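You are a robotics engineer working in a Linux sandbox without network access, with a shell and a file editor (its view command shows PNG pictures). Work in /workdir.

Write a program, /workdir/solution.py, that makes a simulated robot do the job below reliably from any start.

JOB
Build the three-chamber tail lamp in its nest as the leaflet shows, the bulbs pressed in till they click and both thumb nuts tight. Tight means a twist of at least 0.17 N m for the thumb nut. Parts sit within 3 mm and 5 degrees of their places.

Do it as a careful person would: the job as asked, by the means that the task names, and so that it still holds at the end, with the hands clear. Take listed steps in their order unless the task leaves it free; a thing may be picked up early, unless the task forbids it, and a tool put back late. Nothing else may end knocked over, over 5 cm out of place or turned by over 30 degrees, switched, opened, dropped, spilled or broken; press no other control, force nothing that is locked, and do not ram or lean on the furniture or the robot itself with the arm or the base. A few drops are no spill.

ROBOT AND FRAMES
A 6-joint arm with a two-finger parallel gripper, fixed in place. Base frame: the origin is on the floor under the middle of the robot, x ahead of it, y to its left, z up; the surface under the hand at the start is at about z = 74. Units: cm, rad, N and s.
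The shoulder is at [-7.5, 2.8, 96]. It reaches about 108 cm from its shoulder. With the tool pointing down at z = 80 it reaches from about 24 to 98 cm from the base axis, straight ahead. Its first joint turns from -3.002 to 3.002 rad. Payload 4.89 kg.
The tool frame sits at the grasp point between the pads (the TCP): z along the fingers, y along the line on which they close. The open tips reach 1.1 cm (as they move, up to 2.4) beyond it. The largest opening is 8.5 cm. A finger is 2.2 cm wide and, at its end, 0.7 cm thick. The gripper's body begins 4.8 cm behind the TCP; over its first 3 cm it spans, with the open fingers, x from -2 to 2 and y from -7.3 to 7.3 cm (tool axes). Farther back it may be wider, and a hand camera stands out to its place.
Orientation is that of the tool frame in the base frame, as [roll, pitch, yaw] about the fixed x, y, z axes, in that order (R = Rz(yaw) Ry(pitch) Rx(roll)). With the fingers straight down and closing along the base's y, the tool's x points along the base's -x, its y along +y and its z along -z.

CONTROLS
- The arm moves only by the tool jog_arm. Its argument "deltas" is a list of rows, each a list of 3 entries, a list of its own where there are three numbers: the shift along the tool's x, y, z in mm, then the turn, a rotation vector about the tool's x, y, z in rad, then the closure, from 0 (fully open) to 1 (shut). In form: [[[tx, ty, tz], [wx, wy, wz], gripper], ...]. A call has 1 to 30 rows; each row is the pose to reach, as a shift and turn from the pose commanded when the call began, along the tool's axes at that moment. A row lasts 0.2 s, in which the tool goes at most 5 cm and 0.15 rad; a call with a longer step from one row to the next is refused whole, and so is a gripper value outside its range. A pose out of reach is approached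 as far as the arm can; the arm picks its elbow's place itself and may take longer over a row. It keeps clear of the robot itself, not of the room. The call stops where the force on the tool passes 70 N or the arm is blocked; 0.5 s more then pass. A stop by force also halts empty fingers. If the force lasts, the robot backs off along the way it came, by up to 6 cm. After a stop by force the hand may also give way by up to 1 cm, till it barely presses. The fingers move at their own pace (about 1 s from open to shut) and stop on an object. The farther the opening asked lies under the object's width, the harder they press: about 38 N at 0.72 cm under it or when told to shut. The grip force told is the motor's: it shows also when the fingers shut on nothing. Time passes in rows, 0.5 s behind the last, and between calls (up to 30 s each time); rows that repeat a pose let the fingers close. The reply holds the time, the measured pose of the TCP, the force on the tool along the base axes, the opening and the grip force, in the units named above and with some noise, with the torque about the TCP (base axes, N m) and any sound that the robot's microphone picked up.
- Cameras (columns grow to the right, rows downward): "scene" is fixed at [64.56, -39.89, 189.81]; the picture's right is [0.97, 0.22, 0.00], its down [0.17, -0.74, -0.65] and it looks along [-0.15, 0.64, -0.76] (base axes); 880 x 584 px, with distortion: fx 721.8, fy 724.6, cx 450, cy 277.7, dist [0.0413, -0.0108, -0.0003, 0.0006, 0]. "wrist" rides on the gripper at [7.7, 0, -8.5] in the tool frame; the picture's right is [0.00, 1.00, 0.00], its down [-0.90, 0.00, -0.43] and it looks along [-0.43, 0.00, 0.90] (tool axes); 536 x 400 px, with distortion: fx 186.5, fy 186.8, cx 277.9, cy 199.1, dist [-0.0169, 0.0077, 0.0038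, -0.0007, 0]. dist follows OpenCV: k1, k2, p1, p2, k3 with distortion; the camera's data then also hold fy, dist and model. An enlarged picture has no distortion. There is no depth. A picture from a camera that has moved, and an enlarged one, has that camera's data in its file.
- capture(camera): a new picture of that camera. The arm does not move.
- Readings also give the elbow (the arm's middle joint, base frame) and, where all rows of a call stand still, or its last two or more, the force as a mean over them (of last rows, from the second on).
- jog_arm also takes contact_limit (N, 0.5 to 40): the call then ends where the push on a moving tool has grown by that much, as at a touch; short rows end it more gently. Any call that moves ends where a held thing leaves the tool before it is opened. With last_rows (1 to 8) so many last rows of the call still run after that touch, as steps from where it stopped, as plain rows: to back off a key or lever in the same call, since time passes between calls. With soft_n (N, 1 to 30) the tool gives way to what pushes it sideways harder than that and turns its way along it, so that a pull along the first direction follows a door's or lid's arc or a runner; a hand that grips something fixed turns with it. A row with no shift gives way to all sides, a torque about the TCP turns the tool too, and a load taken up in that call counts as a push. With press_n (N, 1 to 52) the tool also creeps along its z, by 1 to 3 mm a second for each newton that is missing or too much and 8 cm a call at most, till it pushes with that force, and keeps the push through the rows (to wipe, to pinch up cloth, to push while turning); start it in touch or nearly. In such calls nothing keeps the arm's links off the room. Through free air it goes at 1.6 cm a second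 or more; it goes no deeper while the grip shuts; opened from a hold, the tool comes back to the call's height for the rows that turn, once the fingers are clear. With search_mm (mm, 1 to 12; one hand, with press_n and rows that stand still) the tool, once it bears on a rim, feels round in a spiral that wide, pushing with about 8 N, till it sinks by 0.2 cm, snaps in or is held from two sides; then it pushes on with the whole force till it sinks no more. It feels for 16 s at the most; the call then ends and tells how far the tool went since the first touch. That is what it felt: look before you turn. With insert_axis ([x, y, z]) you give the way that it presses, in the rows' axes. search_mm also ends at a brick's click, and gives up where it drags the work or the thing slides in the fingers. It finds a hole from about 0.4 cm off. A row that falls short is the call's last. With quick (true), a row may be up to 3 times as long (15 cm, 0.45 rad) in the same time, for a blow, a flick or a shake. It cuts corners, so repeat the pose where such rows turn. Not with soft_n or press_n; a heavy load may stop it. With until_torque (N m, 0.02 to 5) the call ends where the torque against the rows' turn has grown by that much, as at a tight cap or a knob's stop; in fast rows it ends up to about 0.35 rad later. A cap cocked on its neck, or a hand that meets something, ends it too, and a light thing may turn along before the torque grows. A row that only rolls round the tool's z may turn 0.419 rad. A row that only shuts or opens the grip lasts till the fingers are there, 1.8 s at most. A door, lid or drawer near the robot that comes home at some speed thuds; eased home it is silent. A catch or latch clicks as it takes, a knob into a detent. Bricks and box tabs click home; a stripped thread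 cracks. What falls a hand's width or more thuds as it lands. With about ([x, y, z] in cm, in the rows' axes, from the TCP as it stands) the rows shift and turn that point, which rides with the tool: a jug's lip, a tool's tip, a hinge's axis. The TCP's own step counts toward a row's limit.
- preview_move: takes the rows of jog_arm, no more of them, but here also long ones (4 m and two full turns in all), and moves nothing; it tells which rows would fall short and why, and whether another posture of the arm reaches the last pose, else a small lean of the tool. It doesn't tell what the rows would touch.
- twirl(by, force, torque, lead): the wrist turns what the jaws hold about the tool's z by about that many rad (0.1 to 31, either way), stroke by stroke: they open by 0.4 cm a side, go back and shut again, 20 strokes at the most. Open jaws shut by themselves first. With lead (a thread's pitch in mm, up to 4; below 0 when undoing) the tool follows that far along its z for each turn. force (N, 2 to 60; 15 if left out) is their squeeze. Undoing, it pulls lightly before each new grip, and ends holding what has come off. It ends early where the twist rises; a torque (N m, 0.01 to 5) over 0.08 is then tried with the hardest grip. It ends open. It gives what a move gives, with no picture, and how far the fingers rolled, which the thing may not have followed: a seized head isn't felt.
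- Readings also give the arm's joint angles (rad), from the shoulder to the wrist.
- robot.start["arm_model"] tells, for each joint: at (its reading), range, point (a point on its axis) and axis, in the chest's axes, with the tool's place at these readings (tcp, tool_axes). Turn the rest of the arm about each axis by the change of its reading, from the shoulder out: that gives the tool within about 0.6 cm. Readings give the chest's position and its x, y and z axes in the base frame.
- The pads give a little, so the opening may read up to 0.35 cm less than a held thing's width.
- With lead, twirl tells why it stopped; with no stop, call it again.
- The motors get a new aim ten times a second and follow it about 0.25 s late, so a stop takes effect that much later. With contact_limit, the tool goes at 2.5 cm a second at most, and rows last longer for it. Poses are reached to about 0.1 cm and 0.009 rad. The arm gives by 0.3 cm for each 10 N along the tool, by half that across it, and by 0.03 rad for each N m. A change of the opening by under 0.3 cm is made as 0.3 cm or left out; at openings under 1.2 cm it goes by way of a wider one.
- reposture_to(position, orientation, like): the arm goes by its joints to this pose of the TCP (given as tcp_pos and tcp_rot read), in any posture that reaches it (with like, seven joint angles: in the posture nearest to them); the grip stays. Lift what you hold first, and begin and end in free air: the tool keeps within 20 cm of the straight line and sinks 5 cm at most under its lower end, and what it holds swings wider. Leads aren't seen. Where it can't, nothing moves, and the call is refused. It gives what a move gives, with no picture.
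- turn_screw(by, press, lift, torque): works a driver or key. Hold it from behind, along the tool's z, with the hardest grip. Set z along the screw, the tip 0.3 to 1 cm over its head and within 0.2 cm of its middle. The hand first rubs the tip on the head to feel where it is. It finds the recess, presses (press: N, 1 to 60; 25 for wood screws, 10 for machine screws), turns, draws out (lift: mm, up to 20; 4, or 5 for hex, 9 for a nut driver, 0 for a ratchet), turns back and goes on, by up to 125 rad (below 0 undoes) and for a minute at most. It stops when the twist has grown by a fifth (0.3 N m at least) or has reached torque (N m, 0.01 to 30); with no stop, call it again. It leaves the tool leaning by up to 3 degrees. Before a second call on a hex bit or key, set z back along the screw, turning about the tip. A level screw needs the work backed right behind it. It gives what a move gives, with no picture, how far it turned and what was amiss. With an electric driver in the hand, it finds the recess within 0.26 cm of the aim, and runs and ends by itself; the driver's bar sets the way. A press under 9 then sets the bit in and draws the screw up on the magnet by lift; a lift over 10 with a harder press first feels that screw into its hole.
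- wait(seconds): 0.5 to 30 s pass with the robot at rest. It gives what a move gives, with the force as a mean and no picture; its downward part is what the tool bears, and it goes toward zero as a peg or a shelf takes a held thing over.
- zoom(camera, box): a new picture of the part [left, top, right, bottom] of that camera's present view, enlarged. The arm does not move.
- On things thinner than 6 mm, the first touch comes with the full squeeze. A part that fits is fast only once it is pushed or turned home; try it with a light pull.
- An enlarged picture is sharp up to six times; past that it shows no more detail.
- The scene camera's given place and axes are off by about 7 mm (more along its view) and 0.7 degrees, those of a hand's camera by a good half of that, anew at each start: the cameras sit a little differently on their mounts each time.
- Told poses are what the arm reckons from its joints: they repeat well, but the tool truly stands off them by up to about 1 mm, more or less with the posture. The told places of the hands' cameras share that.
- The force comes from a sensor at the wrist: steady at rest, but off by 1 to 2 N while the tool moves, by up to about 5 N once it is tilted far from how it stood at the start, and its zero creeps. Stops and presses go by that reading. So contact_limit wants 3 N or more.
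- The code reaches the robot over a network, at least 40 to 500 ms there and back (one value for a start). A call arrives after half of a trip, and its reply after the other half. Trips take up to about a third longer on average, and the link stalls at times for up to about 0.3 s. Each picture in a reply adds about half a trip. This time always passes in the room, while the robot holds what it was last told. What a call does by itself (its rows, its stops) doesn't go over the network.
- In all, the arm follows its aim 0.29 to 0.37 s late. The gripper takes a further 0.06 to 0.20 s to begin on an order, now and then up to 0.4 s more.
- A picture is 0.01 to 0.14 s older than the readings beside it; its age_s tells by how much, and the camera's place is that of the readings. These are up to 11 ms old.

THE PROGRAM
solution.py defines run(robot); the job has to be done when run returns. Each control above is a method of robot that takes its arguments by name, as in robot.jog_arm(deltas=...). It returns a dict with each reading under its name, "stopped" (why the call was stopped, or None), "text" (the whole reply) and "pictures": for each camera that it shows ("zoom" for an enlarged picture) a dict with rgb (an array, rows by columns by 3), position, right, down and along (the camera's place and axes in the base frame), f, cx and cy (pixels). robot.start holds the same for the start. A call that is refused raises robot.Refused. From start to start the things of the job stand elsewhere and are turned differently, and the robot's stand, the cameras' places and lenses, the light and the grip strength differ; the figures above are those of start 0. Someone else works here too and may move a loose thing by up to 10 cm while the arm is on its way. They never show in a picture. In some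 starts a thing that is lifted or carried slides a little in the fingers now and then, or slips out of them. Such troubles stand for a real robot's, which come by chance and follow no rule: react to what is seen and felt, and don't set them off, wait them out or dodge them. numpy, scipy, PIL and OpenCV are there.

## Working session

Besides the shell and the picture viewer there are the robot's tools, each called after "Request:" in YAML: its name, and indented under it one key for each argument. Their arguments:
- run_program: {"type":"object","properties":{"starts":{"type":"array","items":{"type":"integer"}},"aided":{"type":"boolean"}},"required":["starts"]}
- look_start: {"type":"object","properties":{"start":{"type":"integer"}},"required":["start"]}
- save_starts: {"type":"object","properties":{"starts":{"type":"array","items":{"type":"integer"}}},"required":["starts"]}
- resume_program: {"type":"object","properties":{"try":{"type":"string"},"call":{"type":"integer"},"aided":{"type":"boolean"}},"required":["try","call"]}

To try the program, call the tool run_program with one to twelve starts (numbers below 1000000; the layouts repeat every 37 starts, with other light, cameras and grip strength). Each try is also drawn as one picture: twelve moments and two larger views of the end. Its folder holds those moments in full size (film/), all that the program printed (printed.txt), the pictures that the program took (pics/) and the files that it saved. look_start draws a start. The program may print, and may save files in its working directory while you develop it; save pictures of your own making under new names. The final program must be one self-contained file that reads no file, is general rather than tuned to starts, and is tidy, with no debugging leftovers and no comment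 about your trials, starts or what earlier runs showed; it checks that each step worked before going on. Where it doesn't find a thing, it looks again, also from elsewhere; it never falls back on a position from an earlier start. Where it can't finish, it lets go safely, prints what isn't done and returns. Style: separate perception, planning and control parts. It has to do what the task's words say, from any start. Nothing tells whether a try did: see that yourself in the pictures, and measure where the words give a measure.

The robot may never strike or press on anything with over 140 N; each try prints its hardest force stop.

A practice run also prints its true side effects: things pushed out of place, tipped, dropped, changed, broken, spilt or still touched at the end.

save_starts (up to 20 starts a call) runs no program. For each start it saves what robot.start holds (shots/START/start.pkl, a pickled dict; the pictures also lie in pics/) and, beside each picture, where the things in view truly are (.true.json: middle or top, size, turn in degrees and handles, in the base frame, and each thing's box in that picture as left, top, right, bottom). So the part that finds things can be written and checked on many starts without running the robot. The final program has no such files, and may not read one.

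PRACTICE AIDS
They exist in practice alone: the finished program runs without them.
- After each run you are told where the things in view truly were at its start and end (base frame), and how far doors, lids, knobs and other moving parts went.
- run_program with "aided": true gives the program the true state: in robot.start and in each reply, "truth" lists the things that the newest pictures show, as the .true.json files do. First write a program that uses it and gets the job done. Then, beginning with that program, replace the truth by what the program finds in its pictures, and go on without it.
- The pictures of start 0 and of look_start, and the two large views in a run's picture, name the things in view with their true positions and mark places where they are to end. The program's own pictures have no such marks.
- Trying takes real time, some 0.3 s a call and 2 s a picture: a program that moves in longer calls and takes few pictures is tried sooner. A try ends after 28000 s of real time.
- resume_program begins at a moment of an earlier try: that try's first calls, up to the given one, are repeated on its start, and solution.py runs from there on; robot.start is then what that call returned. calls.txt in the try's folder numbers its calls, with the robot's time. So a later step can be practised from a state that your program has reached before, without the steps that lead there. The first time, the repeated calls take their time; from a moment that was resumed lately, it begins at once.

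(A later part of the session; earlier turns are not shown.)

```bash
cd /workdir; ls; ls src dev runs; cat build.py; wc -l src/*.py
```

```text
build.py
dev
pics
runs
shots
solution.py
src
start0
dev:
cal7.npy
g0.py
g1.py
g2.py
g3.py
g4.py
g5.py
g6.py
leaflet.png
m1.py
m2.py
ml.py
mont.py
none.py
r_survey.py
sol.py
starts0.png
starts1.png
t1.py
v.png
v2.png
xbase.py

runs:
002_start0
003_start7
004_start7
005_start13
005_start5

src:
a_base.py
b_see.py
c_find.py
d_plan.py
e_ctl.py
f_job.py
z_dev.py
import sys, re, glob
# build.py [final] [extra files...]
args = sys.argv[1:]
final = 'final' in args
extra = [a for a in args if a.endswith('.py')]
files = sorted(glob.glob('/workdir/src/[a-y]_*.py'))
text = ''.join(open(f).read() for f in files)
if final:
    text = ''.join(l for l in text.splitlines(True) if '#DEV' not in l)
else:
    text += ''.join('\n' + open(f).read() for f in extra) + open('/workdir/src/z_dev.py').read()
open('/workdir/solution.py', 'w').write(text.rstrip('\n') + '\n')
if not final:
    open('/workdir/dev/sol.py', 'w').write(text)
compile(text, 'solution.py', 'exec')
print(len(text.splitlines()), 'lines')
  309 src/a_base.py
  225 src/b_see.py
  124 src/c_find.py
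  188 src/d_plan.py
  125 src/e_ctl.py
   84 src/f_job.py
   94 src/z_dev.py
 1149 total
```

```bash
cd /workdir; cat src/a_base.py src/b_see.py
```

```text
"""Builds the three-chamber tail lamp in its nest.

Order of the leaflet: reflector, three bulbs, gasket, three lenses, bezel, two thumb nuts.
Parts of this file: geometry, part models, perception, planning, control, the job.
Lengths are in cm, angles in rad, poses are 4 x 4 matrices in the robot's base frame.
"""
import itertools
from dataclasses import dataclass, field

import cv2
import numpy as np
from scipy import ndimage
from scipy.optimize import least_squares
from scipy.spatial import ConvexHull
from scipy.spatial.transform import Rotation

# ======================================================================================
# Geometry
# ======================================================================================

UP = np.array([0.0, 0.0, 1.0])


def turn(vector):
    return Rotation.from_rotvec(vector).as_matrix()


def turn_vector(matrix):
    return Rotation.from_matrix(matrix).as_rotvec()


def rot_x(angle):
    return turn([angle, 0, 0])


def rot_y(angle):
    return turn([0, angle, 0])


def rot_z(angle):
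    return turn([0, 0, angle])


def make_pose(position=(0, 0, 0), rotation=None):
    pose = np.eye(4)
    pose[:3, 3] = position
    if rotation is not None:
        pose[:3, :3] = rotation
    return pose


def spun(rotation):
    return make_pose(rotation=rotation)


def shifted(pose, offset):
    """The pose moved along the base axes."""
    return make_pose(pose[:3, 3] + offset, pose[:3, :3])


def inverse(pose):
    return make_pose(-pose[:3, :3].T @ pose[:3, 3], pose[:3, :3].T)


def carry(pose, points):
    return np.asarray(points, float) @ pose[:3, :3].T + pose[:3, 3]


def unit(vector):
    return vector / (np.linalg.norm(vector, axis=-1, keepdims=True) + 1e-12)


def heading(vector):
    return float(np.arctan2(vector[1], vector[0]))


def level(angle):
    return np.array([np.cos(angle), np.sin(angle), 0.0])


def wrap(angle, period=2 * np.pi):
    return (angle + period / 2) % period - period / 2


def angle_between(a, b):
    return float(np.arccos(np.clip(unit(a) @ unit(b), -1, 1)))


def flat_distance(a, b):
    return float(np.linalg.norm((np.asarray(a) - b)[:2]))


def swing(a, b):
    """The shortest rotation that takes direction a to direction b."""
    axis = np.cross(a, b)
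    if np.linalg.norm(axis) < 1e-9:
        axis = np.cross(a, [0.6, 0.8, 0.01])
    return turn(unit(axis) * angle_between(a, b))


class Solid:
    """A convex body, kept as its corners and its bounding planes."""

    def __init__(self, corners, planes=None):
        self.corners = np.asarray(corners, float)
        if planes is None:
            planes = np.unique(np.round(ConvexHull(self.corners).equations, 5), axis=0)
        self.planes = planes
        self.middle = (self.corners.max(0) + self.corners.min(0)) / 2
        self.radius = float(np.linalg.norm(self.corners - self.middle, axis=1).max())

    def at(self, pose):
        normals = self.planes[:, :3] @ pose[:3, :3].T
        return Solid(carry(pose, self.corners), np.c_[normals, self.planes[:, 3] - normals @ pose[:3, 3]])

    def distance(self, points):
        """A lower bound of the distance to the body; below zero inside."""
        return (points @ self.planes[:, :3].T + self.planes[:, 3]).max(-1)

    def hides(self, eye, points, margin=0.0):
        """Which points lie behind the body (grown by margin) as seen from the eye."""
        rays = points - eye
        room = margin - self.planes[:, 3] - self.planes[:, :3] @ eye
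        slope = rays @ self.planes[:, :3].T
        slope[np.abs(slope) < 1e-9] = 1e-9
        enter = np.where(slope < 0, room / slope, 0.0).max(1)
        leave = np.where(slope > 0, room / slope, np.inf).min(1)
        return (enter < leave) & (enter < 1 - 0.03 / np.linalg.norm(rays, axis=1))


def box_corners(x, y, z):
    return np.array(list(itertools.product(x, y, z)), float)


def box(x, y, z):
    return Solid(box_corners(x, y, z))


def ring(radius, z, x=0.0, count=32):
    angle = np.arange(count) * 2 * np.pi / count
    return np.c_[x + radius * np.cos(angle), radius * np.sin(angle), np.full(count, z)]


def lathe(profile, x=0.0, count=32):
    """A round body from (height, radius) pairs."""
    return Solid(np.vstack([ring(radius, z, x, count) for z, radius in profile]))


def slab(length, width, z, corner):
    """A plate with rounded corners."""
    centres = box_corners((corner - length / 2, length / 2 - corner), (corner - width / 2, width / 2 - corner), z)
    return Solid((centres[:, None] + ring(corner, 0, count=12)).reshape(-1, 3))


def circle_edge(radius, z, x=0.0, side=0, count=36):
    """Samples of a level circle: points, tangents, and the half that shows (1 far, -1 near, 0 both)."""
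    points = ring(radius, z, x, count)
    return np.c_[points, np.cross(UP, ring(1, 0, count=count)), np.full(count, side)]


def line_edge(start, end, count):
    start, end = np.array(start, float), np.array(end, float)
    share = (np.arange(count)[:, None] + 0.75) / (count + 0.5)
    return np.c_[start + (end - start) * share, np.tile(unit(end - start), (count, 1)), np.zeros(count)]


def frame_edge(x, y, z, counts):
    corners = [(x[0], y[0], z), (x[1], y[0], z), (x[1], y[1], z), (x[0], y[1], z)]
    return np.vstack([line_edge(corners[i], corners[(i + 1) % 4], counts[i % 2]) for i in range(4)])


# ======================================================================================
# Part models
# ======================================================================================

TABLE_Z = 74.0
CHAMBERS = {"orange": -6.0, "red": 0.0, "white": 6.0}
STUDS = (-11.8, 11.8)
# Heights over the nest's plate.
NEST_THICKNESS = 1.0
POCKET_FLOOR = 2.0
HOUSING_TOP = 2.2
SOCKET_TOP = 2.78
GASKET_TOP = 2.6
COLLAR_TOP = 2.9
BEZEL_TOP = 3.7
STUD_TOP = 4.9
# A bulb's origin is the middle of its glass; x runs along its blade's width, z to its dome.
BULB_SHOULDER = 1.4
BLADE_LENGTH = 0.8
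BULB_CROWN = 1.3
NUT_HEIGHT = 1.7
THREAD_PITCH_MM = 1.0


@dataclass
class Shape:
    """What the camera can match (outlines of solids, drawn edges) and what the hand must avoid."""
    solids: list
    edges: np.ndarray = field(default_factory=lambda: np.zeros((0, 7)))
    bulk: list = None

    def __post_init__(self):
        self.bulk = self.bulk or self.solids
        self.corners = np.vstack([solid.corners for solid in self.bulk])
        self.radius = float(np.linalg.norm(self.corners, axis=1).max())


def holed_plate(thickness, big, small):
    holes = [(x, big, 40) for x in CHAMBERS.values()] + [(x, small, 14) for x in STUDS]
    edges = [circle_edge(r, thickness, x, -1, n) for x, r, n in holes]
    edges += [circle_edge(r, 0, x, 1, n) for x, r, n in holes[:3]]
    return Shape([slab(26, 5.6, (0, thickness), 0.6)], np.vstack(edges))


def nest_shape(bare):
    """The nest with the housing; the sockets and the pocket show only while it is bare."""
    solids = [box((-15.95, 15.95), (-5.13, 5.13), (-NEST_THICKNESS + 0.05, 0)),
              box((-13, 13), (-2.8, 2.8), (0, HOUSING_TOP - 0.03))]
    solids += [lathe([(COLLAR_TOP, 0.295), (STUD_TOP - 0.08, 0.295), (STUD_TOP, 0.24)], x, 16) for x in STUDS]
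    blocks = [box((x - 1.3, x + 1.3), (side * 2.85, side * 3.65), (0, 1.4))
              for x in (-10.2, 0, 10.2) for side in (-1, 1)]
    blocks += [box((side * 13.05, side * 14.05), (-1.5, 1.5), (0, 1.4)) for side in (-1, 1)]
    collars = [lathe([(HOUSING_TOP, 0.6), (COLLAR_TOP, 0.6)], x, 12) for x in STUDS]
    sockets = [lathe([(POCKET_FLOOR, 1.0), (SOCKET_TOP - 0.1, 1.0), (SOCKET_TOP, 0.9)], x) for x in CHAMBERS.values()]
    edges = [frame_edge((x - 2.2, x + 2.2), (-5.0, -4.0), 0.02, (4, 3)) for x in (-6, 0)]
    return Shape(solids + (sockets if bare else []), np.vstack(edges), solids + blocks + collars + sockets)


def leaflet_shape():
    """The stand of the leaflet; its origin is the middle of its front foot."""
    return Shape([Solid([(x, y, z) for x in (-21.2, 21.2) for y, z in ((0, 0), (14.7, 26.7), (20, 0))])])


SHAPES = {
    "nest": nest_shape(False),
    "bare nest": nest_shape(True),
    "leaflet": leaflet_shape(),
    "reflector": Shape([slab(16.4, 4.4, (0, 0.2), 0.4)]
                       + [lathe([(0.2, 1.85), (1.48, 1.85), (1.6, 1.75)], x) for x in CHAMBERS.values()]),
    "gasket": holed_plate(0.4, 1.97, 0.68),
    "bezel": holed_plate(0.8, 2.33, 0.36),
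    "lens": Shape([lathe([(0, 2.55), (0.3, 2.55)], count=48),
                   lathe([(0.3, 2.25), (2.97, 2.25), (3.39, 1.95), (3.6, 0.8)], count=48)]),
    "nut": Shape([lathe([(0, 0.78), (0.5, 0.78)]), lathe([(0.5, 1.17), (NUT_HEIGHT, 1.17)])],
                 circle_edge(0.32, NUT_HEIGHT + 0.01, count=12)),
    "bulb": Shape([box((-0.69, 0.69), (-0.187, 0.187), (-BULB_SHOULDER - BLADE_LENGTH + 0.02, -BULB_SHOULDER)),
                   lathe([(-BULB_SHOULDER, 0.905), (-0.95, 0.905)], count=24),
                   lathe([(-0.95, 0.77), (-0.6, 1.0), (0.6, 1.0), (0.96, 0.9), (1.23, 0.63), (BULB_CROWN, 0.15)],
                         count=24)]),
    "rack": Shape([box((-7.5, 7.5), (-2, 2), (0, 1.17))]
                  + [lathe([(1.17, 1.0), (1.9, 1.0), (2.0, 0.9)], x, 24) for x in (-5, 0, 5)]),
    "rest": Shape([box((-10.1, 10.1), (-1.3, 1.3), (0, 1.0))]
                  + [box((x - 0.6, x + 0.6), (-3.6, 3.6), (0, 1.4)) for x in (-9.5, 9.5)]),
}


@dataclass(eq=False)
class Thing:
    kind: str
    pose: np.ndarray
    colour: str = ""
    support: float = 0.0
    fitted: bool = False

    @property
    def shape(self):
        return SHAPES[self.kind]

    @property
    def position(self):
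        return self.pose[:3, 3]

    @property
    def name(self):
        return f"{self.colour} {self.kind}".strip()

    def bulk(self):
        return [solid.at(self.pose) for solid in self.shape.bulk]


FULL_OPENING = 8.5
PAD_HALF_WIDTH = 1.1
CAMERA_IN_TOOL = make_pose((7.7, 0, -8.5), np.c_[[0, 1, 0], [-0.9035, 0, -0.4286], [-0.4286, 0, 0.9035]])


def tip_reach(opening):
    """How far the fingertips stand beyond the TCP; they swing on links of 5.7 cm."""
    return float(np.sqrt(5.715 ** 2 - (3.76 - (FULL_OPENING - opening) / 2) ** 2) - 3.28)


def hand_solids(opening):
    """The fingers (pad, back and links of each), the palm, the body, the camera and the rear box."""
    tip, half = tip_reach(opening), opening / 2
    solids = []
    for side in (-1, 1):
        pad = box_corners((-PAD_HALF_WIDTH, PAD_HALF_WIDTH), (half, half + 0.72), (tip - 3.75, tip))
        back = np.vstack([box_corners((-0.8, 0.8), (half + 0.5, half + 0.75), (tip - 0.1,)),
                          box_corners((-0.8, 0.8), (half + 0.5, half + 1.4), (tip - 0.9, tip - 3.75))])
        links = np.vstack([box_corners((-1.5, 1.5), (half + 0.3, half + 2.6), (tip - 3.6,)),
                           box_corners((-2, 2), (half + 0.3, half + 3.0), (tip - 5.0,)),
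                           box_corners((-2, 2), (1.0, 6.2 + 0.13 * opening), (-7.0 + 0.2 * opening, -8.5))])
        solids += [Solid(corners * (1, side, 1)) for corners in (pad, back, links)]
    solids += [box((-2, 2), (-4, 4), (-9, -4.8)), lathe([(-8, 3.0), (-9.3, 3.9), (-19, 3.9)], count=12),
               box((-1.3, 1.3), (-1.3, 1.3), (-2.7, -0.1)).at(CAMERA_IN_TOOL),
               box((-5.5, -3.0), (-1.7, 1.7), (-12.2, -7.7))]
    return solids


# ======================================================================================
# Perception: views and edge fitting
# ======================================================================================

class View:
    """An undistorted picture with the camera's pose; mount corrects the told pose."""

    def __init__(self, picture, mount=None):
        self.rgb = np.ascontiguousarray(picture["rgb"][..., :3])
        self.focal = np.array([picture["f"], picture.get("fy") or picture["f"]], float)
        self.centre = np.array([picture["cx"], picture["cy"]], float) - 0.5
        if picture.get("dist") is not None:
            matrix = np.eye(3)
            matrix[(0, 1), (0, 1)], matrix[:2, 2] = self.focal, self.centre
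            self.rgb = cv2.undistort(self.rgb, matrix, np.array(picture["dist"], float))
        self.size = np.array(self.rgb.shape[1::-1])
        axes = np.c_[picture["right"], picture["down"], picture["along"]]
        self.told = make_pose(picture["position"], Rotation.from_matrix(axes).as_matrix())
        self.pose = self.told if mount is None else self.told @ mount
        self.smooth = cv2.GaussianBlur(self.rgb.astype(np.float32), (0, 0), 0.8)
        self.blockers = []

    @property
    def eye(self):
        return self.pose[:3, 3]

    def local(self, points):
        return (points - self.eye) @ self.pose[:3, :3]

    def project(self, points):
        local = self.local(points)
        return local[..., :2] / np.maximum(local[..., 2:], 0.1) * self.focal + self.centre

    def shows(self, points, border=2.0):
        pixels = self.project(points)
        inside = ((pixels >= border) & (pixels <= self.size - 1 - border)).all(-1)
        return inside & (self.local(points)[..., 2] > 1)

    def on_level(self, pixels, z):
        """Where the rays through these pixels meet the level plane at height z."""
        slopes = (np.asarray(pixels, float) - self.centre) / self.focal
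        rays = np.concatenate([slopes, np.ones(slopes.shape[:-1] + (1,))], -1) @ self.pose[:3, :3].T
        return self.eye + rays * ((z - self.eye[2]) / np.minimum(rays[..., 2:], -1e-3))

    def sample(self, image, points):
        pixels = self.project(points).astype(np.float32)
        return cv2.remap(image, pixels[..., 0], pixels[..., 1], cv2.INTER_LINEAR)

    def cover(self, solids):
        """The mask of the pixels that these solids cover."""
        mask = np.zeros(self.rgb.shape[:2], np.uint8)
        for solid in solids:
            corners = solid.corners[self.local(solid.corners)[:, 2] > 0.3]
            if len(corners) > 2:
                pixels = np.clip(self.project(corners), -2e4, 2e4).round().astype(np.int32)
                cv2.fillConvexPoly(mask, cv2.convexHull(pixels), 1)
        return mask > 0


def outline(view, solid, spacing):
    """Points and tangents along the outline of a convex solid, about spacing cm apart."""
    if view.local(solid.corners)[:, 2].min() < 0.3:
        return np.zeros((0, 6))
    order = cv2.convexHull(view.project(solid.corners).astype(np.float32), returnPoints=False)[:, 0]
    corners = solid.corners[order]
    sides = np.roll(corners, -1, 0) - corners
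    lengths = np.linalg.norm(np.cross(sides, unit(corners - view.eye)), axis=1) + 1e-9
    ends = np.cumsum(lengths)
    marks = np.arange(0.5, max(12, int(ends[-1] / spacing))) / max(12, int(ends[-1] / spacing)) * ends[-1]
    index = np.searchsorted(ends, marks)
    share = 1 - (ends[index] - marks) / lengths[index]
    return np.c_[corners[index] + sides[index] * share[:, None], unit(sides[index])]


def visible_edges(view, shape, pose):
    """The model's edges that the view should show: points and tangents in the base frame."""
    solids = [solid.at(pose) for solid in shape.solids]
    bulk = solids if shape.bulk is shape.solids else [solid.at(pose) for solid in shape.bulk]
    samples = [outline(view, solid, np.clip(solid.radius / 14, 0.07, 0.6)) for solid in solids]
    samples = np.vstack(samples)
    for solid in bulk:
        samples = samples[~solid.hides(view.eye, samples[:, :3], -0.02)]
    points, tangents = carry(pose, shape.edges[:, :3]), shape.edges[:, 3:6] @ pose[:3, :3].T
    facing = ((view.eye - points) * np.cross(tangents, pose[:3, 2])).sum(1)
    keep = facing * shape.edges[:, 6] <= 0
    for solid in bulk:
        keep &= ~solid.hides(view.eye, points, -0.02) | (shape.edges[:, 6] != 0)
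    samples = np.vstack([samples, np.c_[points, tangents][keep]])
    samples = samples[view.shows(samples[:, :3], 4)]
    for solid in view.blockers:
        samples = samples[~solid.hides(view.eye, samples[:, :3], 0.06)]
    return samples[:, :3], samples[:, 3:]


class EdgeScan:
    """The picture's contrast across each of the model's edges, within reach cm of them."""

    def __init__(self, view, shape, pose, reach):
        self.view = view
        points, tangents = visible_edges(view, shape, pose)
        self.count = len(points)
        if not self.count:
            return
        self.model_points = carry(inverse(pose), points)
        self.pixels = view.project(points)
        along = unit(view.project(points + 0.01 * tangents) - self.pixels)
        self.normals = np.c_[along[:, 1], -along[:, 0]]
        self.scale = view.focal[0] / np.median(view.local(points)[:, 2])
        self.noise = np.hypot(0.5, 0.008 * self.scale)
        span = int(max(reach * self.scale, 3 * self.noise) + 2)
        steps = np.arange(-span, span + 1)
        grid = (self.pixels[:, None] + self.normals[:, None] * steps[:, None]).astype(np.float32)
        profile = sum(cv2.remap(view.smooth, *np.moveaxis(grid + np.float32(k * along[:, None]), 2, 0),
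                                cv2.INTER_LINEAR, borderMode=cv2.BORDER_REPLICATE) for k in (-1.5, 0, 1.5)) / 3
        contrast = np.linalg.norm(profile[:, 2:] - profile[:, :-2], axis=2) / (profile[:, 1:-1].mean(2) + 40)
        before, here, after = contrast[:, :-2], contrast[:, 1:-1], contrast[:, 2:]
        self.offsets = steps[2:-2] + np.clip(0.5 * (before - after) / (before - 2 * here + after - 1e-9), -0.5, 0.5)
        strength = np.maximum(here - 0.03, 0)
        self.strength = np.where((here >= before) & (here > after), strength / (strength + 0.1), 0)

    def displacement(self, pose):
        return ((self.view.project(carry(pose, self.model_points)) - self.pixels) * self.normals).sum(1)

    def agreement(self, displacement, width):
        gap = self.offsets - displacement[:, None]
        return self.strength * np.exp(-0.5 * (gap / width) ** 2)

    def support(self, pose):
        """For each edge sample, from 0 to 1, how well the picture bears it out."""
        return np.minimum(self.agreement(self.displacement(pose), 1.5 * self.noise).max(1) / 0.4, 1)

    def equations(self, pose, width):
        """Weighted rows for a step of the part (6 columns) and of the camera's mount (6 more)."""
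        displacement = self.displacement(pose)
        agreement = self.agreement(displacement, max(width * self.scale, 1.2 * self.noise))
        best = agreement.argmax(1)[:, None]
        weight = np.take_along_axis(agreement, best, 1)[:, 0]
        gap = np.take_along_axis(self.offsets, best, 1)[:, 0] - displacement
        points = carry(pose, self.model_points)
        local = self.view.local(points)
        slope = np.c_[self.normals, -(self.normals * local[:, :2]).sum(1) / local[:, 2]]
        slope *= self.view.focal[0] / local[:, 2:]
        in_base = slope @ self.view.pose[:3, :3].T
        rows = np.c_[in_base, np.cross(points - pose[:3, 3], in_base), -slope, -np.cross(local, slope)]
        weight = np.sqrt(weight * min(1, 60 / self.count)) / np.hypot(self.noise, 0.3 * width * self.scale)
        return rows * weight[:, None], gap * weight


def edge_support(shape, views, pose):
    scans = [scan for scan in (EdgeScan(view, shape, pose, 0.0) for view in views) if scan.count]
    marks = np.concatenate([scan.support(pose) for scan in scans] + [np.zeros(0)])
    return float(marks.sum() / max(len(marks), 25))


def best_shift(shape, views, pose, axes, reach):
    """The shift along two axes, within reach, under which the most edges match."""
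    step = max(reach / 10, 0.04)
    shifts = np.array(list(itertools.product(np.arange(-reach, reach + 1e-6, step), repeat=2)))
    total = -0.02 * (shifts ** 2).sum(1) / reach ** 2
    scans = [scan for scan in (EdgeScan(view, shape, pose, 1.5 * reach) for view in views) if scan.count]
    for scan in scans:
        rates = np.array([scan.displacement(shifted(pose, 0.1 * axis)) * 10 for axis in axes])
        blurred = ndimage.gaussian_filter1d(scan.strength, max(0.6 * step * scan.scale, 1), axis=1)
        blurred = np.minimum(blurred / (np.percentile(blurred.max(1), 60) + 1e-6), 1)
        index = np.clip(np.round(shifts @ rates) + blurred.shape[1] // 2, 0, blurred.shape[1] - 1).astype(int)
        total += blurred[np.arange(scan.count), index].sum(1) / sum(each.count for each in scans)
    return shifted(pose, shifts[total.argmax()] @ np.array(axes))


def fit_pose(shape, views, guess, spread, axes=None, reach=0.3, start=None, mount_spread=None):
    """Moves a model till its edges lie on the picture's.

    spread says how far the pose may be from the guess (three shifts and three turns, along axes).
    With mount_spread the views' common mount is fitted too. Returns the pose and its support.
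    """
    axes = np.eye(3) if axes is None else axes
    prior = np.zeros((12, 12))
    prior[:3, :3] = prior[3:6, 3:6] = axes.T
    prior[6:, 6:] = np.eye(6)
    prior /= np.r_[spread, np.full(6, 1e-6) if mount_spread is None else mount_spread][:, None]
    pose = guess if start is None else start
    widths = [width for width in reach * 0.5 ** np.arange(1, 7) if width > 0.015] + [0.0]
    for width in widths:
        scans = [scan for scan in (EdgeScan(view, shape, pose, 3 * width) for view in views) if scan.count]
        for _ in range(3 if scans else 0):
            mount = inverse(views[0].told) @ views[0].pose
            drift = np.r_[pose[:3, 3] - guess[:3, 3], turn_vector(pose[:3, :3] @ guess[:3, :3].T),
                          np.zeros(6) if mount_spread is None else np.r_[mount[:3, 3], turn_vector(mount[:3, :3])]]
            rows, gaps = zip(*[scan.equations(pose, width) for scan in scans], (prior, -prior @ drift))
            step = np.linalg.lstsq(np.vstack(rows), np.concatenate(gaps), rcond=None)[0]
            pose = make_pose(pose[:3, 3] + step[:3], turn(step[3:6]) @ pose[:3, :3])
            if mount_spread is not None:
                for view in views:
                    view.pose = view.told @ mount @ make_pose(step[6:9], turn(step[9:]))
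    return pose, edge_support(shape, views, pose)


def calibrate_mount(views, rough):
    """The hand camera's true seat and the nest's pose, from views of the bare nest taken all round."""
    shape = SHAPES["bare nest"]
    anchors = box_corners((-8, 8), (-4, 4), (2,))
    sightings = []
    for view in views:
        start = best_shift(shape, [view], rough, np.eye(3)[:2], 1.5)
        pose, support = fit_pose(shape, [view], start, (1, 1, 0.6, 0.015, 0.015, 0.05), reach=0.5)
        dbg("   calib view", brief(pose), round(support, 2))  #DEV
        if support > 0.5:
            sightings.append((view.told, view.local(carry(pose, anchors))))

    def unpack(x):
        return make_pose(x[:3], turn(x[3:6])), make_pose(rough[:3, 3] + x[6:9], rot_z(x[9]) @ rough[:3, :3])

    def misfit(x):
        mount, nest = unpack(x)
        gaps = [(carry(told @ mount, seen) - carry(nest, anchors)).ravel() for told, seen in sightings]
        return np.concatenate(gaps + [0.1 * x[:3], 10 * x[3:6], 0.01 * x[6:]])

    mount, nest = unpack(least_squares(misfit, np.zeros(10), loss="soft_l1", f_scale=0.1).x)
    for view in views:
        view.pose = view.told @ mount
    nest, support = fit_pose(shape, views, nest, (1, 1, 1, 1e-4, 1e-4, 0.05), reach=0.25,
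                             mount_spread=(0.4, 0.4, 0.4, 0.008, 0.008, 0.008))
    return inverse(views[0].told) @ views[0].pose, nest, support
```

```bash
cd /workdir; cat src/c_find.py src/d_plan.py
```

```text
# ======================================================================================
# Perception: finding things on the bench
# ======================================================================================

class Tints:
    """Soft colour classes of an image, judged against the green mat in it."""

    def __init__(self, image, valid=True):
        red, green, blue = np.moveaxis(np.asarray(image, np.float32), -1, 0)
        greenness = (green - red) / (green + red + 12)
        likely = (greenness > 0.09) & (blue < 1.2 * green) & (blue > 0.65 * green) & valid
        known = likely.sum() > 50
        self.mat_greenness = float(np.median(greenness[likely])) if known else 0.25
        self.light = (red + green + blue) / (np.median((red + green + blue)[likely]) if known else 200)
        self.blue = ramp(blue / (green + 4), 1.2, 1.45) * ramp(blue / (red + 4), 1.3, 1.7)
        self.mat = ramp(greenness / self.mat_greenness, 0.3, 0.6) * (1 - self.blue)
        warm = ramp((red - blue) / (red + blue + 12), 0.17, 0.32)
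        hue = (green - blue) / np.maximum(red - blue, 1)
        self.red = warm * (1 - ramp(hue, 0.12, 0.26))
        self.yellow = warm * ramp(hue, 0.58, 0.7)
        self.orange = warm - self.red - self.yellow
        self.grey = np.clip(1 - self.mat - self.blue - warm, 0, 1)
        self.dark = self.grey * (1 - ramp(self.light, 0.9, 1.4))
        self.white = self.grey * ramp(self.light, 1.2, 1.7)


def ramp(value, low, high):
    return np.clip((value - low) / (high - low), 0, 1)


class Overhead:
    """Views from one place, warped onto a level square round a point."""

    def __init__(self, views, middle, half, cell, hidden=()):
        self.middle, self.cell = np.array(middle, float), cell
        steps = np.arange(-int(half / cell), int(half / cell) + 1) * cell
        self.points = np.dstack([*np.meshgrid(steps, steps), np.zeros((len(steps),) * 2)]) + middle
        self.image = np.zeros(self.points.shape, np.float32)
        self.valid = np.zeros(self.points.shape[:2], bool)
        self.view = views[0]
        for view in views:
            covered = cv2.dilate(view.cover([*view.blockers, *hidden]).astype(np.uint8), np.ones((5, 5)))
            fresh = view.shows(self.points) & (view.sample(covered * 255, self.points) == 0) & ~self.valid
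            self.image[fresh] = view.sample(view.smooth, self.points)[fresh]
            self.valid |= fresh
        self.tints = Tints(self.image, self.valid)

    def cells(self, points):
        """The cells in which these points show."""
        landed = self.view.on_level(self.view.project(points), self.middle[2])
        return (landed - self.points[0, 0])[..., :2] / self.cell

    def cover(self, solids, margin=0.0):
        mask = np.zeros(self.valid.shape, np.uint8)
        for solid in solids:
            cv2.fillConvexPoly(mask, cv2.convexHull(self.cells(solid.corners).round().astype(np.int32)), 1)
        return cv2.distanceTransform(1 - mask, cv2.DIST_L2, 3) <= margin / self.cell

    def best_match(self, stencil, half, period, weights=1.0):
        """Slides and turns a stencil over the map. stencil(x, y) gives (class map, mask) pairs, each
        scored by the share of its mask that has the class. Returns the best pose and its mean share."""
        steps = np.arange(-int(half / self.cell), int(half / self.cell) + 1) * self.cell
        x, y = np.meshgrid(steps, steps)
        best = (-1.0, None)
        for angle in np.arange(0, period, 0.07):
            layers = stencil(x * np.cos(angle) + y * np.sin(angle), y * np.cos(angle) - x * np.sin(angle))
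            score = sum(cv2.filter2D((layer * weights).astype(np.float32), -1, np.float32(mask / mask.sum()),
                                     borderType=cv2.BORDER_CONSTANT) for layer, mask in layers) / len(layers)
            cell = np.unravel_index(score.argmax(), score.shape)
            if score[cell] > best[0]:
                best = (float(score[cell]), make_pose(self.points[cell], rot_z(angle)))
        return best[1], best[0]


def find_nest(views, around, half):
    """The nest's rough pose, from its orange, red and white sockets in a row on black; None if unseen."""
    top = TABLE_Z + NEST_THICKNESS + SOCKET_TOP - 0.3
    chart = Overhead(views, (around[0], around[1], top), half, 0.25)
    tints = chart.tints

    def spots(layer):
        smooth = cv2.GaussianBlur(layer * chart.valid, (0, 0), 2)
        return chart.points[(smooth > 0.35) & (smooth == ndimage.maximum_filter(smooth, 9))]

    def share(layer, pose, offsets):
        cells = chart.cells(carry(pose, offsets))
        return ndimage.map_coordinates(layer * chart.valid, cells.T[::-1], order=1).mean()

    best = (0.62, None)
    for red, orange in itertools.product(spots(tints.red), spots(tints.orange)):
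        if abs(flat_distance(red, orange) - 6) < 0.9:
            pose = make_pose(red, rot_z(heading(red - orange)))
            housing = [(x, y, -0.3) for x in (-9.5, -4, -2, 2, 4, 9.5) for y in (-1.5, 0, 1.5)]
            score = min(share(tints.grey, pose, housing), share(tints.white, pose, ring(0.55, 0, 6, 8)) + 0.4,
                        share(1 - tints.white, pose, housing) + 0.25,
                        share(tints.mat, pose, [(x, y, -3) for x in range(-16, 17, 2) for y in (-7.5, 7.5)]) + 0.3)
            best = max(best, (score, pose), key=lambda each: each[0])
    return None if best[1] is None else shifted(best[1], UP * (TABLE_Z + NEST_THICKNESS - top))


def find_leaflet(view, nest):
    """The leaflet's pose on the bench beyond the nest, from its white margin against the mat; None if unseen."""
    tints = Tints(view.smooth)
    seen = np.float32(~view.cover(view.blockers))
    slope = unit(np.array([0, 14.7, 26.7]))
    rim = [(x, 0.0, 0.0, 1.0) for x in range(-20, 21, 2)] + [(x, up, -np.sign(x), 0.0) for x in (-21, 21)
                                                             for up in np.arange(1, 11)]
    rim = np.array(rim)
    best, spans = np.array([0.0, 22.0, 0.0]), np.array([20.0, 14.0, 0.5])
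    for band in (1.2, 0.7, 0.4):
        steps = [np.linspace(-span, span, 21) for span in spans]
        trials = best + np.array(list(itertools.product(*steps)))
        score = 0
        for side, layer in ((band, tints.grey), (-band, tints.mat)):
            probes = (rim[:, :1] + side * rim[:, 2:3]) * (1, 0, 0) + (rim[:, 1:2] + side * rim[:, 3:]) * slope
            points = probes @ turn(trials[:, 2:] * UP).transpose(0, 2, 1)
            points += np.c_[trials[:, :2], np.full(len(trials), -NEST_THICKNESS)][:, None]
            points = carry(nest, points)
            votes = view.sample(np.float32((2 * layer - 1) * seen), points) * view.shows(points)
            score = score + votes.mean(1) / 2
        best, spans = trials[score.argmax()], spans / 4
    return nest @ make_pose((best[0], best[1], -NEST_THICKNESS), rot_z(best[2])) if score.max() > 0.4 else None


# ======================================================================================
# Planning: kinematics, clearance and routes
# ======================================================================================

class Kinematics:
    """The arm's six turning joints, from the model that the robot gives at its start."""
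    ELBOW_BEND = 0.3
    LIMIT_MARGIN = 0.06

    def __init__(self, start):
        model = start["arm_model"]
        self.moving = [i for i, axis in enumerate(model["axis"]) if np.linalg.norm(axis) > 0.5]
        self.home = np.array(model["at"])[self.moving]
        self.points = np.array(model["point"])[self.moving] + start["chest position"]
        self.axes = unit(np.array(model["axis"])[self.moving])
        self.limits = np.array(model["range"])[self.moving] + [self.LIMIT_MARGIN, -self.LIMIT_MARGIN]
        self.limits[2, 0] = self.ELBOW_BEND
        self.tool = make_pose(start["tcp_pos"], Rotation.from_euler("xyz", start["tcp_rot"]).as_matrix())

    def forward(self, joints):
        """For rows of joint angles: the tool's poses, and each joint's point and axis."""
        motion = np.tile(np.eye(4), (len(joints), 1, 1))
        points, axes = [], []
        for point, axis, angles in zip(self.points, self.axes, (joints - self.home).T):
            points.append(motion[:, :3, :3] @ point + motion[:, :3, 3])
            axes.append(motion[:, :3, :3] @ axis)
            step = np.tile(np.eye(4), (len(joints), 1, 1))
            step[:, :3, :3] = turn(angles[:, None] * axis)
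            step[:, :3, 3] = point - step[:, :3, :3] @ point
            motion = motion @ step
        return motion @ self.tool, np.stack(points, 1), np.stack(axes, 1)

    def solve(self, poses, seeds=None):
        """Joint angles for the poses in the arm's posture of the start, and which are within range."""
        poses = np.array(poses)
        if seeds is None:
            seeds = np.tile(self.home, (len(poses), 1))
            offsets = poses[:, :3, 3] - self.points[0]
            seeds[:, 0] += wrap(np.arctan2(offsets[:, 1], offsets[:, 0]) - heading(self.tool[:3, 3] - self.points[0]))
            left = turn_vector(self.forward(seeds)[0][:, :3, :3].transpose(0, 2, 1) @ poses[:, :3, :3])
            seeds[:, 5] += left[:, 2]
        joints = np.array(seeds)
        for _ in range(30):
            reached, points, axes = self.forward(joints)
            error = np.c_[poses[:, :3, 3] - reached[:, :3, 3],
                          30 * turn_vector(poses[:, :3, :3] @ reached[:, :3, :3].transpose(0, 2, 1))]
            if np.abs(error).max() < 0.01:
                break
            rates = np.concatenate([np.cross(axes, reached[:, None, :3, 3] - points), 30 * axes], 2)
            step = np.linalg.solve(rates @ rates.transpose(0, 2, 1) + 0.5 * np.eye(6), rates @ error[..., None])[..., 0]
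            joints += step / np.maximum(1, np.abs(step).max(1, keepdims=True) / 0.4)
            joints[:, 2] = np.maximum(joints[:, 2], 0.1)
        joints[:, 5] = wrap(joints[:, 5])
        within = ((joints > self.limits[:, 0]) & (joints < self.limits[:, 1])).all(1)
        return joints, within & (np.abs(error).max(1) < 0.05) & (np.abs(np.sin(joints[:, 4])) > 0.35)

    def reaches(self, poses):
        return self.solve(poses)[1]

    def outward(self, point):
        """The level direction from the arm's first axis to the point."""
        return level(heading(point - self.points[0]))


def surface_points(solid, spacing):
    points = []
    for a, b, c in solid.corners[ConvexHull(solid.corners).simplices]:
        count = int(np.ceil(max(np.linalg.norm(b - a), np.linalg.norm(c - a), np.linalg.norm(c - b)) / spacing))
        shares = np.array([(i, j) for i in range(count + 1) for j in range(count + 1 - i)]) / count
        points.append(a + shares @ np.array([b - a, c - a]))
    points = np.vstack([solid.corners] + points)
    return points[np.unique(np.round(points / spacing * 1.5), axis=0, return_index=True)[1]]


class Clearance:
    """Tells how much room the hand, and what it holds, has among the obstacles."""
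    SPACINGS = (0.4, 0.6, 1.0) * 2 + (1.3,) * 4
    MARGINS = (0.0, 0.03, 0.25) * 2 + (0.5,) * 4
    WRIST_RADIUS = 7.0
    hands = {}

    def __init__(self, obstacles, floor=TABLE_Z):
        self.obstacles, self.floor = obstacles, floor

    @classmethod
    def hand(cls, opening):
        """Points on the hand, each with the margin that it needs."""
        key = round(opening, 1)
        if key not in cls.hands:
            clouds = [surface_points(solid, spacing) for solid, spacing in zip(hand_solids(key), cls.SPACINGS)]
            margins = np.repeat(cls.MARGINS, [len(cloud) for cloud in clouds])
            cls.hands[key] = np.vstack([np.c_[np.vstack(clouds), margins], (0, 0, -24, cls.WRIST_RADIUS)])
        return cls.hands[key]

    def of_points(self, points, margins, enough=3.0):
        room = min(enough, (points[:, 2] - margins).min() - self.floor)
        for solid in self.obstacles:
            near = np.linalg.norm(points - solid.middle, axis=1) - margins < solid.radius + room
            if near.any():
                room = min(room, (solid.distance(points[near]) - margins[near]).min())
        return room

    def of_hand(self, poses, opening, load=None):
        """The least room over the poses; load is a cloud of points in the tool's frame."""
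        cloud = self.hand(opening)
        if load is not None:
            cloud = np.vstack([cloud, np.c_[load, np.zeros(len(load))]])
        return min(self.of_points(carry(pose, cloud[:, :3]), cloud[:, 3]) for pose in poses)


def straight(start, end, count):
    """count poses on the straight way from start (left out) to end."""
    rotation = turn_vector(start[:3, :3].T @ end[:3, :3])
    return [make_pose(start[:3, 3] + (end[:3, 3] - start[:3, 3]) * share, start[:3, :3] @ turn(rotation * share))
            for share in np.arange(1, count + 1) / count]


class Router:
    """Finds ways through free air, as poses one control row apart."""
    STEP, TURN_STEP = 3.5, 0.135
    LOOSE_THING_HEIGHT = 4.6

    def __init__(self, kinematics):
        self.kinematics = kinematics

    def leg(self, start, end):
        """A straight move that starts and ends gently; the tool turns as its joints allow. None if out of reach."""
        ends, within = self.kinematics.solve([start, end])
        if not within[1]:
            return None
        shift = end[:3, 3] - start[:3, 3]
        shares = np.linspace(0, 1, 41)
        for_turn = self.kinematics.forward(ends[0] + shares[:, None] * (ends[1] - ends[0]))[0][:, :3, :3]
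        rate = np.linalg.norm(turn_vector(for_turn[:-1].transpose(0, 2, 1) @ for_turn[1:]), axis=1).max() * 40
        count = int(np.ceil(max(np.linalg.norm(shift) / self.STEP, rate / self.TURN_STEP, 0.5))) + 1
        speeds = np.r_[0.5, np.ones(count - 2), 0.5]
        shares = np.cumsum(speeds) / speeds.sum()
        seeds = ends[0] + shares[:, None] * (ends[1] - ends[0])
        poses = self.kinematics.forward(seeds)[0]
        poses[:, :3, 3] = start[:3, 3] + shares[:, None] * shift
        poses[-1] = end
        joints, within = self.kinematics.solve(poses, seeds)
        within |= shares < 0.3
        return list(poses) if within.all() and np.abs(joints - seeds)[:, 5].max() < 1 else None

    def route(self, start, goal, clearance, opening, load=None):
        """The lowest clear way: up, across and down, if need be by a point nearer to the arm's foot."""
        ends = clearance.of_hand([start], opening, load), clearance.of_hand([goal], opening, load)
        far = flat_distance(start[:3, 3], goal[:3, 3]) > 8
        cruise = Clearance(clearance.obstacles, clearance.floor + (self.LOOSE_THING_HEIGHT if far else 0))
        low = min(start[2, 3], goal[2, 3])
        for inward, rise in itertools.product((0, 12, 25), (0, 1.5, 3, 5, 8, 12, 18, 28)):
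            first, last = (shifted(pose, UP * max(0, low + rise - pose[2, 3])) for pose in (start, goal))
            stations = [first, last]
            if inward:
                halfway = self.kinematics.forward(self.kinematics.solve(stations)[0].mean(0)[None])[0][0]
                middle = (first[:3, 3] + last[:3, 3]) / 2
                stations.insert(1, make_pose(middle - inward * self.kinematics.outward(middle), halfway[:3, :3]))
            legs = [(start, first, clearance, ends[0] - 0.1), (last, goal, clearance, ends[1] - 0.1)]
            legs[1:1] = [(a, b, cruise, 0.8) for a, b in zip(stations, stations[1:])]
            way = []
            for a, b, checker, needed in legs:
                if np.allclose(a, b):
                    continue
                poses = self.leg(a, b)
                if poses is None or checker.of_hand(poses, opening, load) < min(needed, 0.8):
                    break
                way += poses + [b]
            else:
                return way or [goal]
        return None


def hand_down(facing, lean=0.0, roll=0.0):
    """The tool's axes with its camera looking towards facing; lean swings the fingers that way too."""
    return rot_z(facing) @ rot_y(-lean) @ rot_x(roll) @ np.diag([-1.0, 1.0, -1.0])


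def viewpoint(point, distance, facing, slant, row_angle=0.3):
    """The tool's pose that sets the camera at this distance from the point, slant off the vertical.

    The point then shows row_angle over the picture's middle, clear of the fingers.
    """
    axes = hand_down(facing, slant + row_angle - angle_between(CAMERA_IN_TOOL[:3, 2], UP))
    eye = point + distance * (np.cos(slant) * UP - np.sin(slant) * level(facing))
    return make_pose(eye - axes @ CAMERA_IN_TOOL[:3, 3], axes)
```

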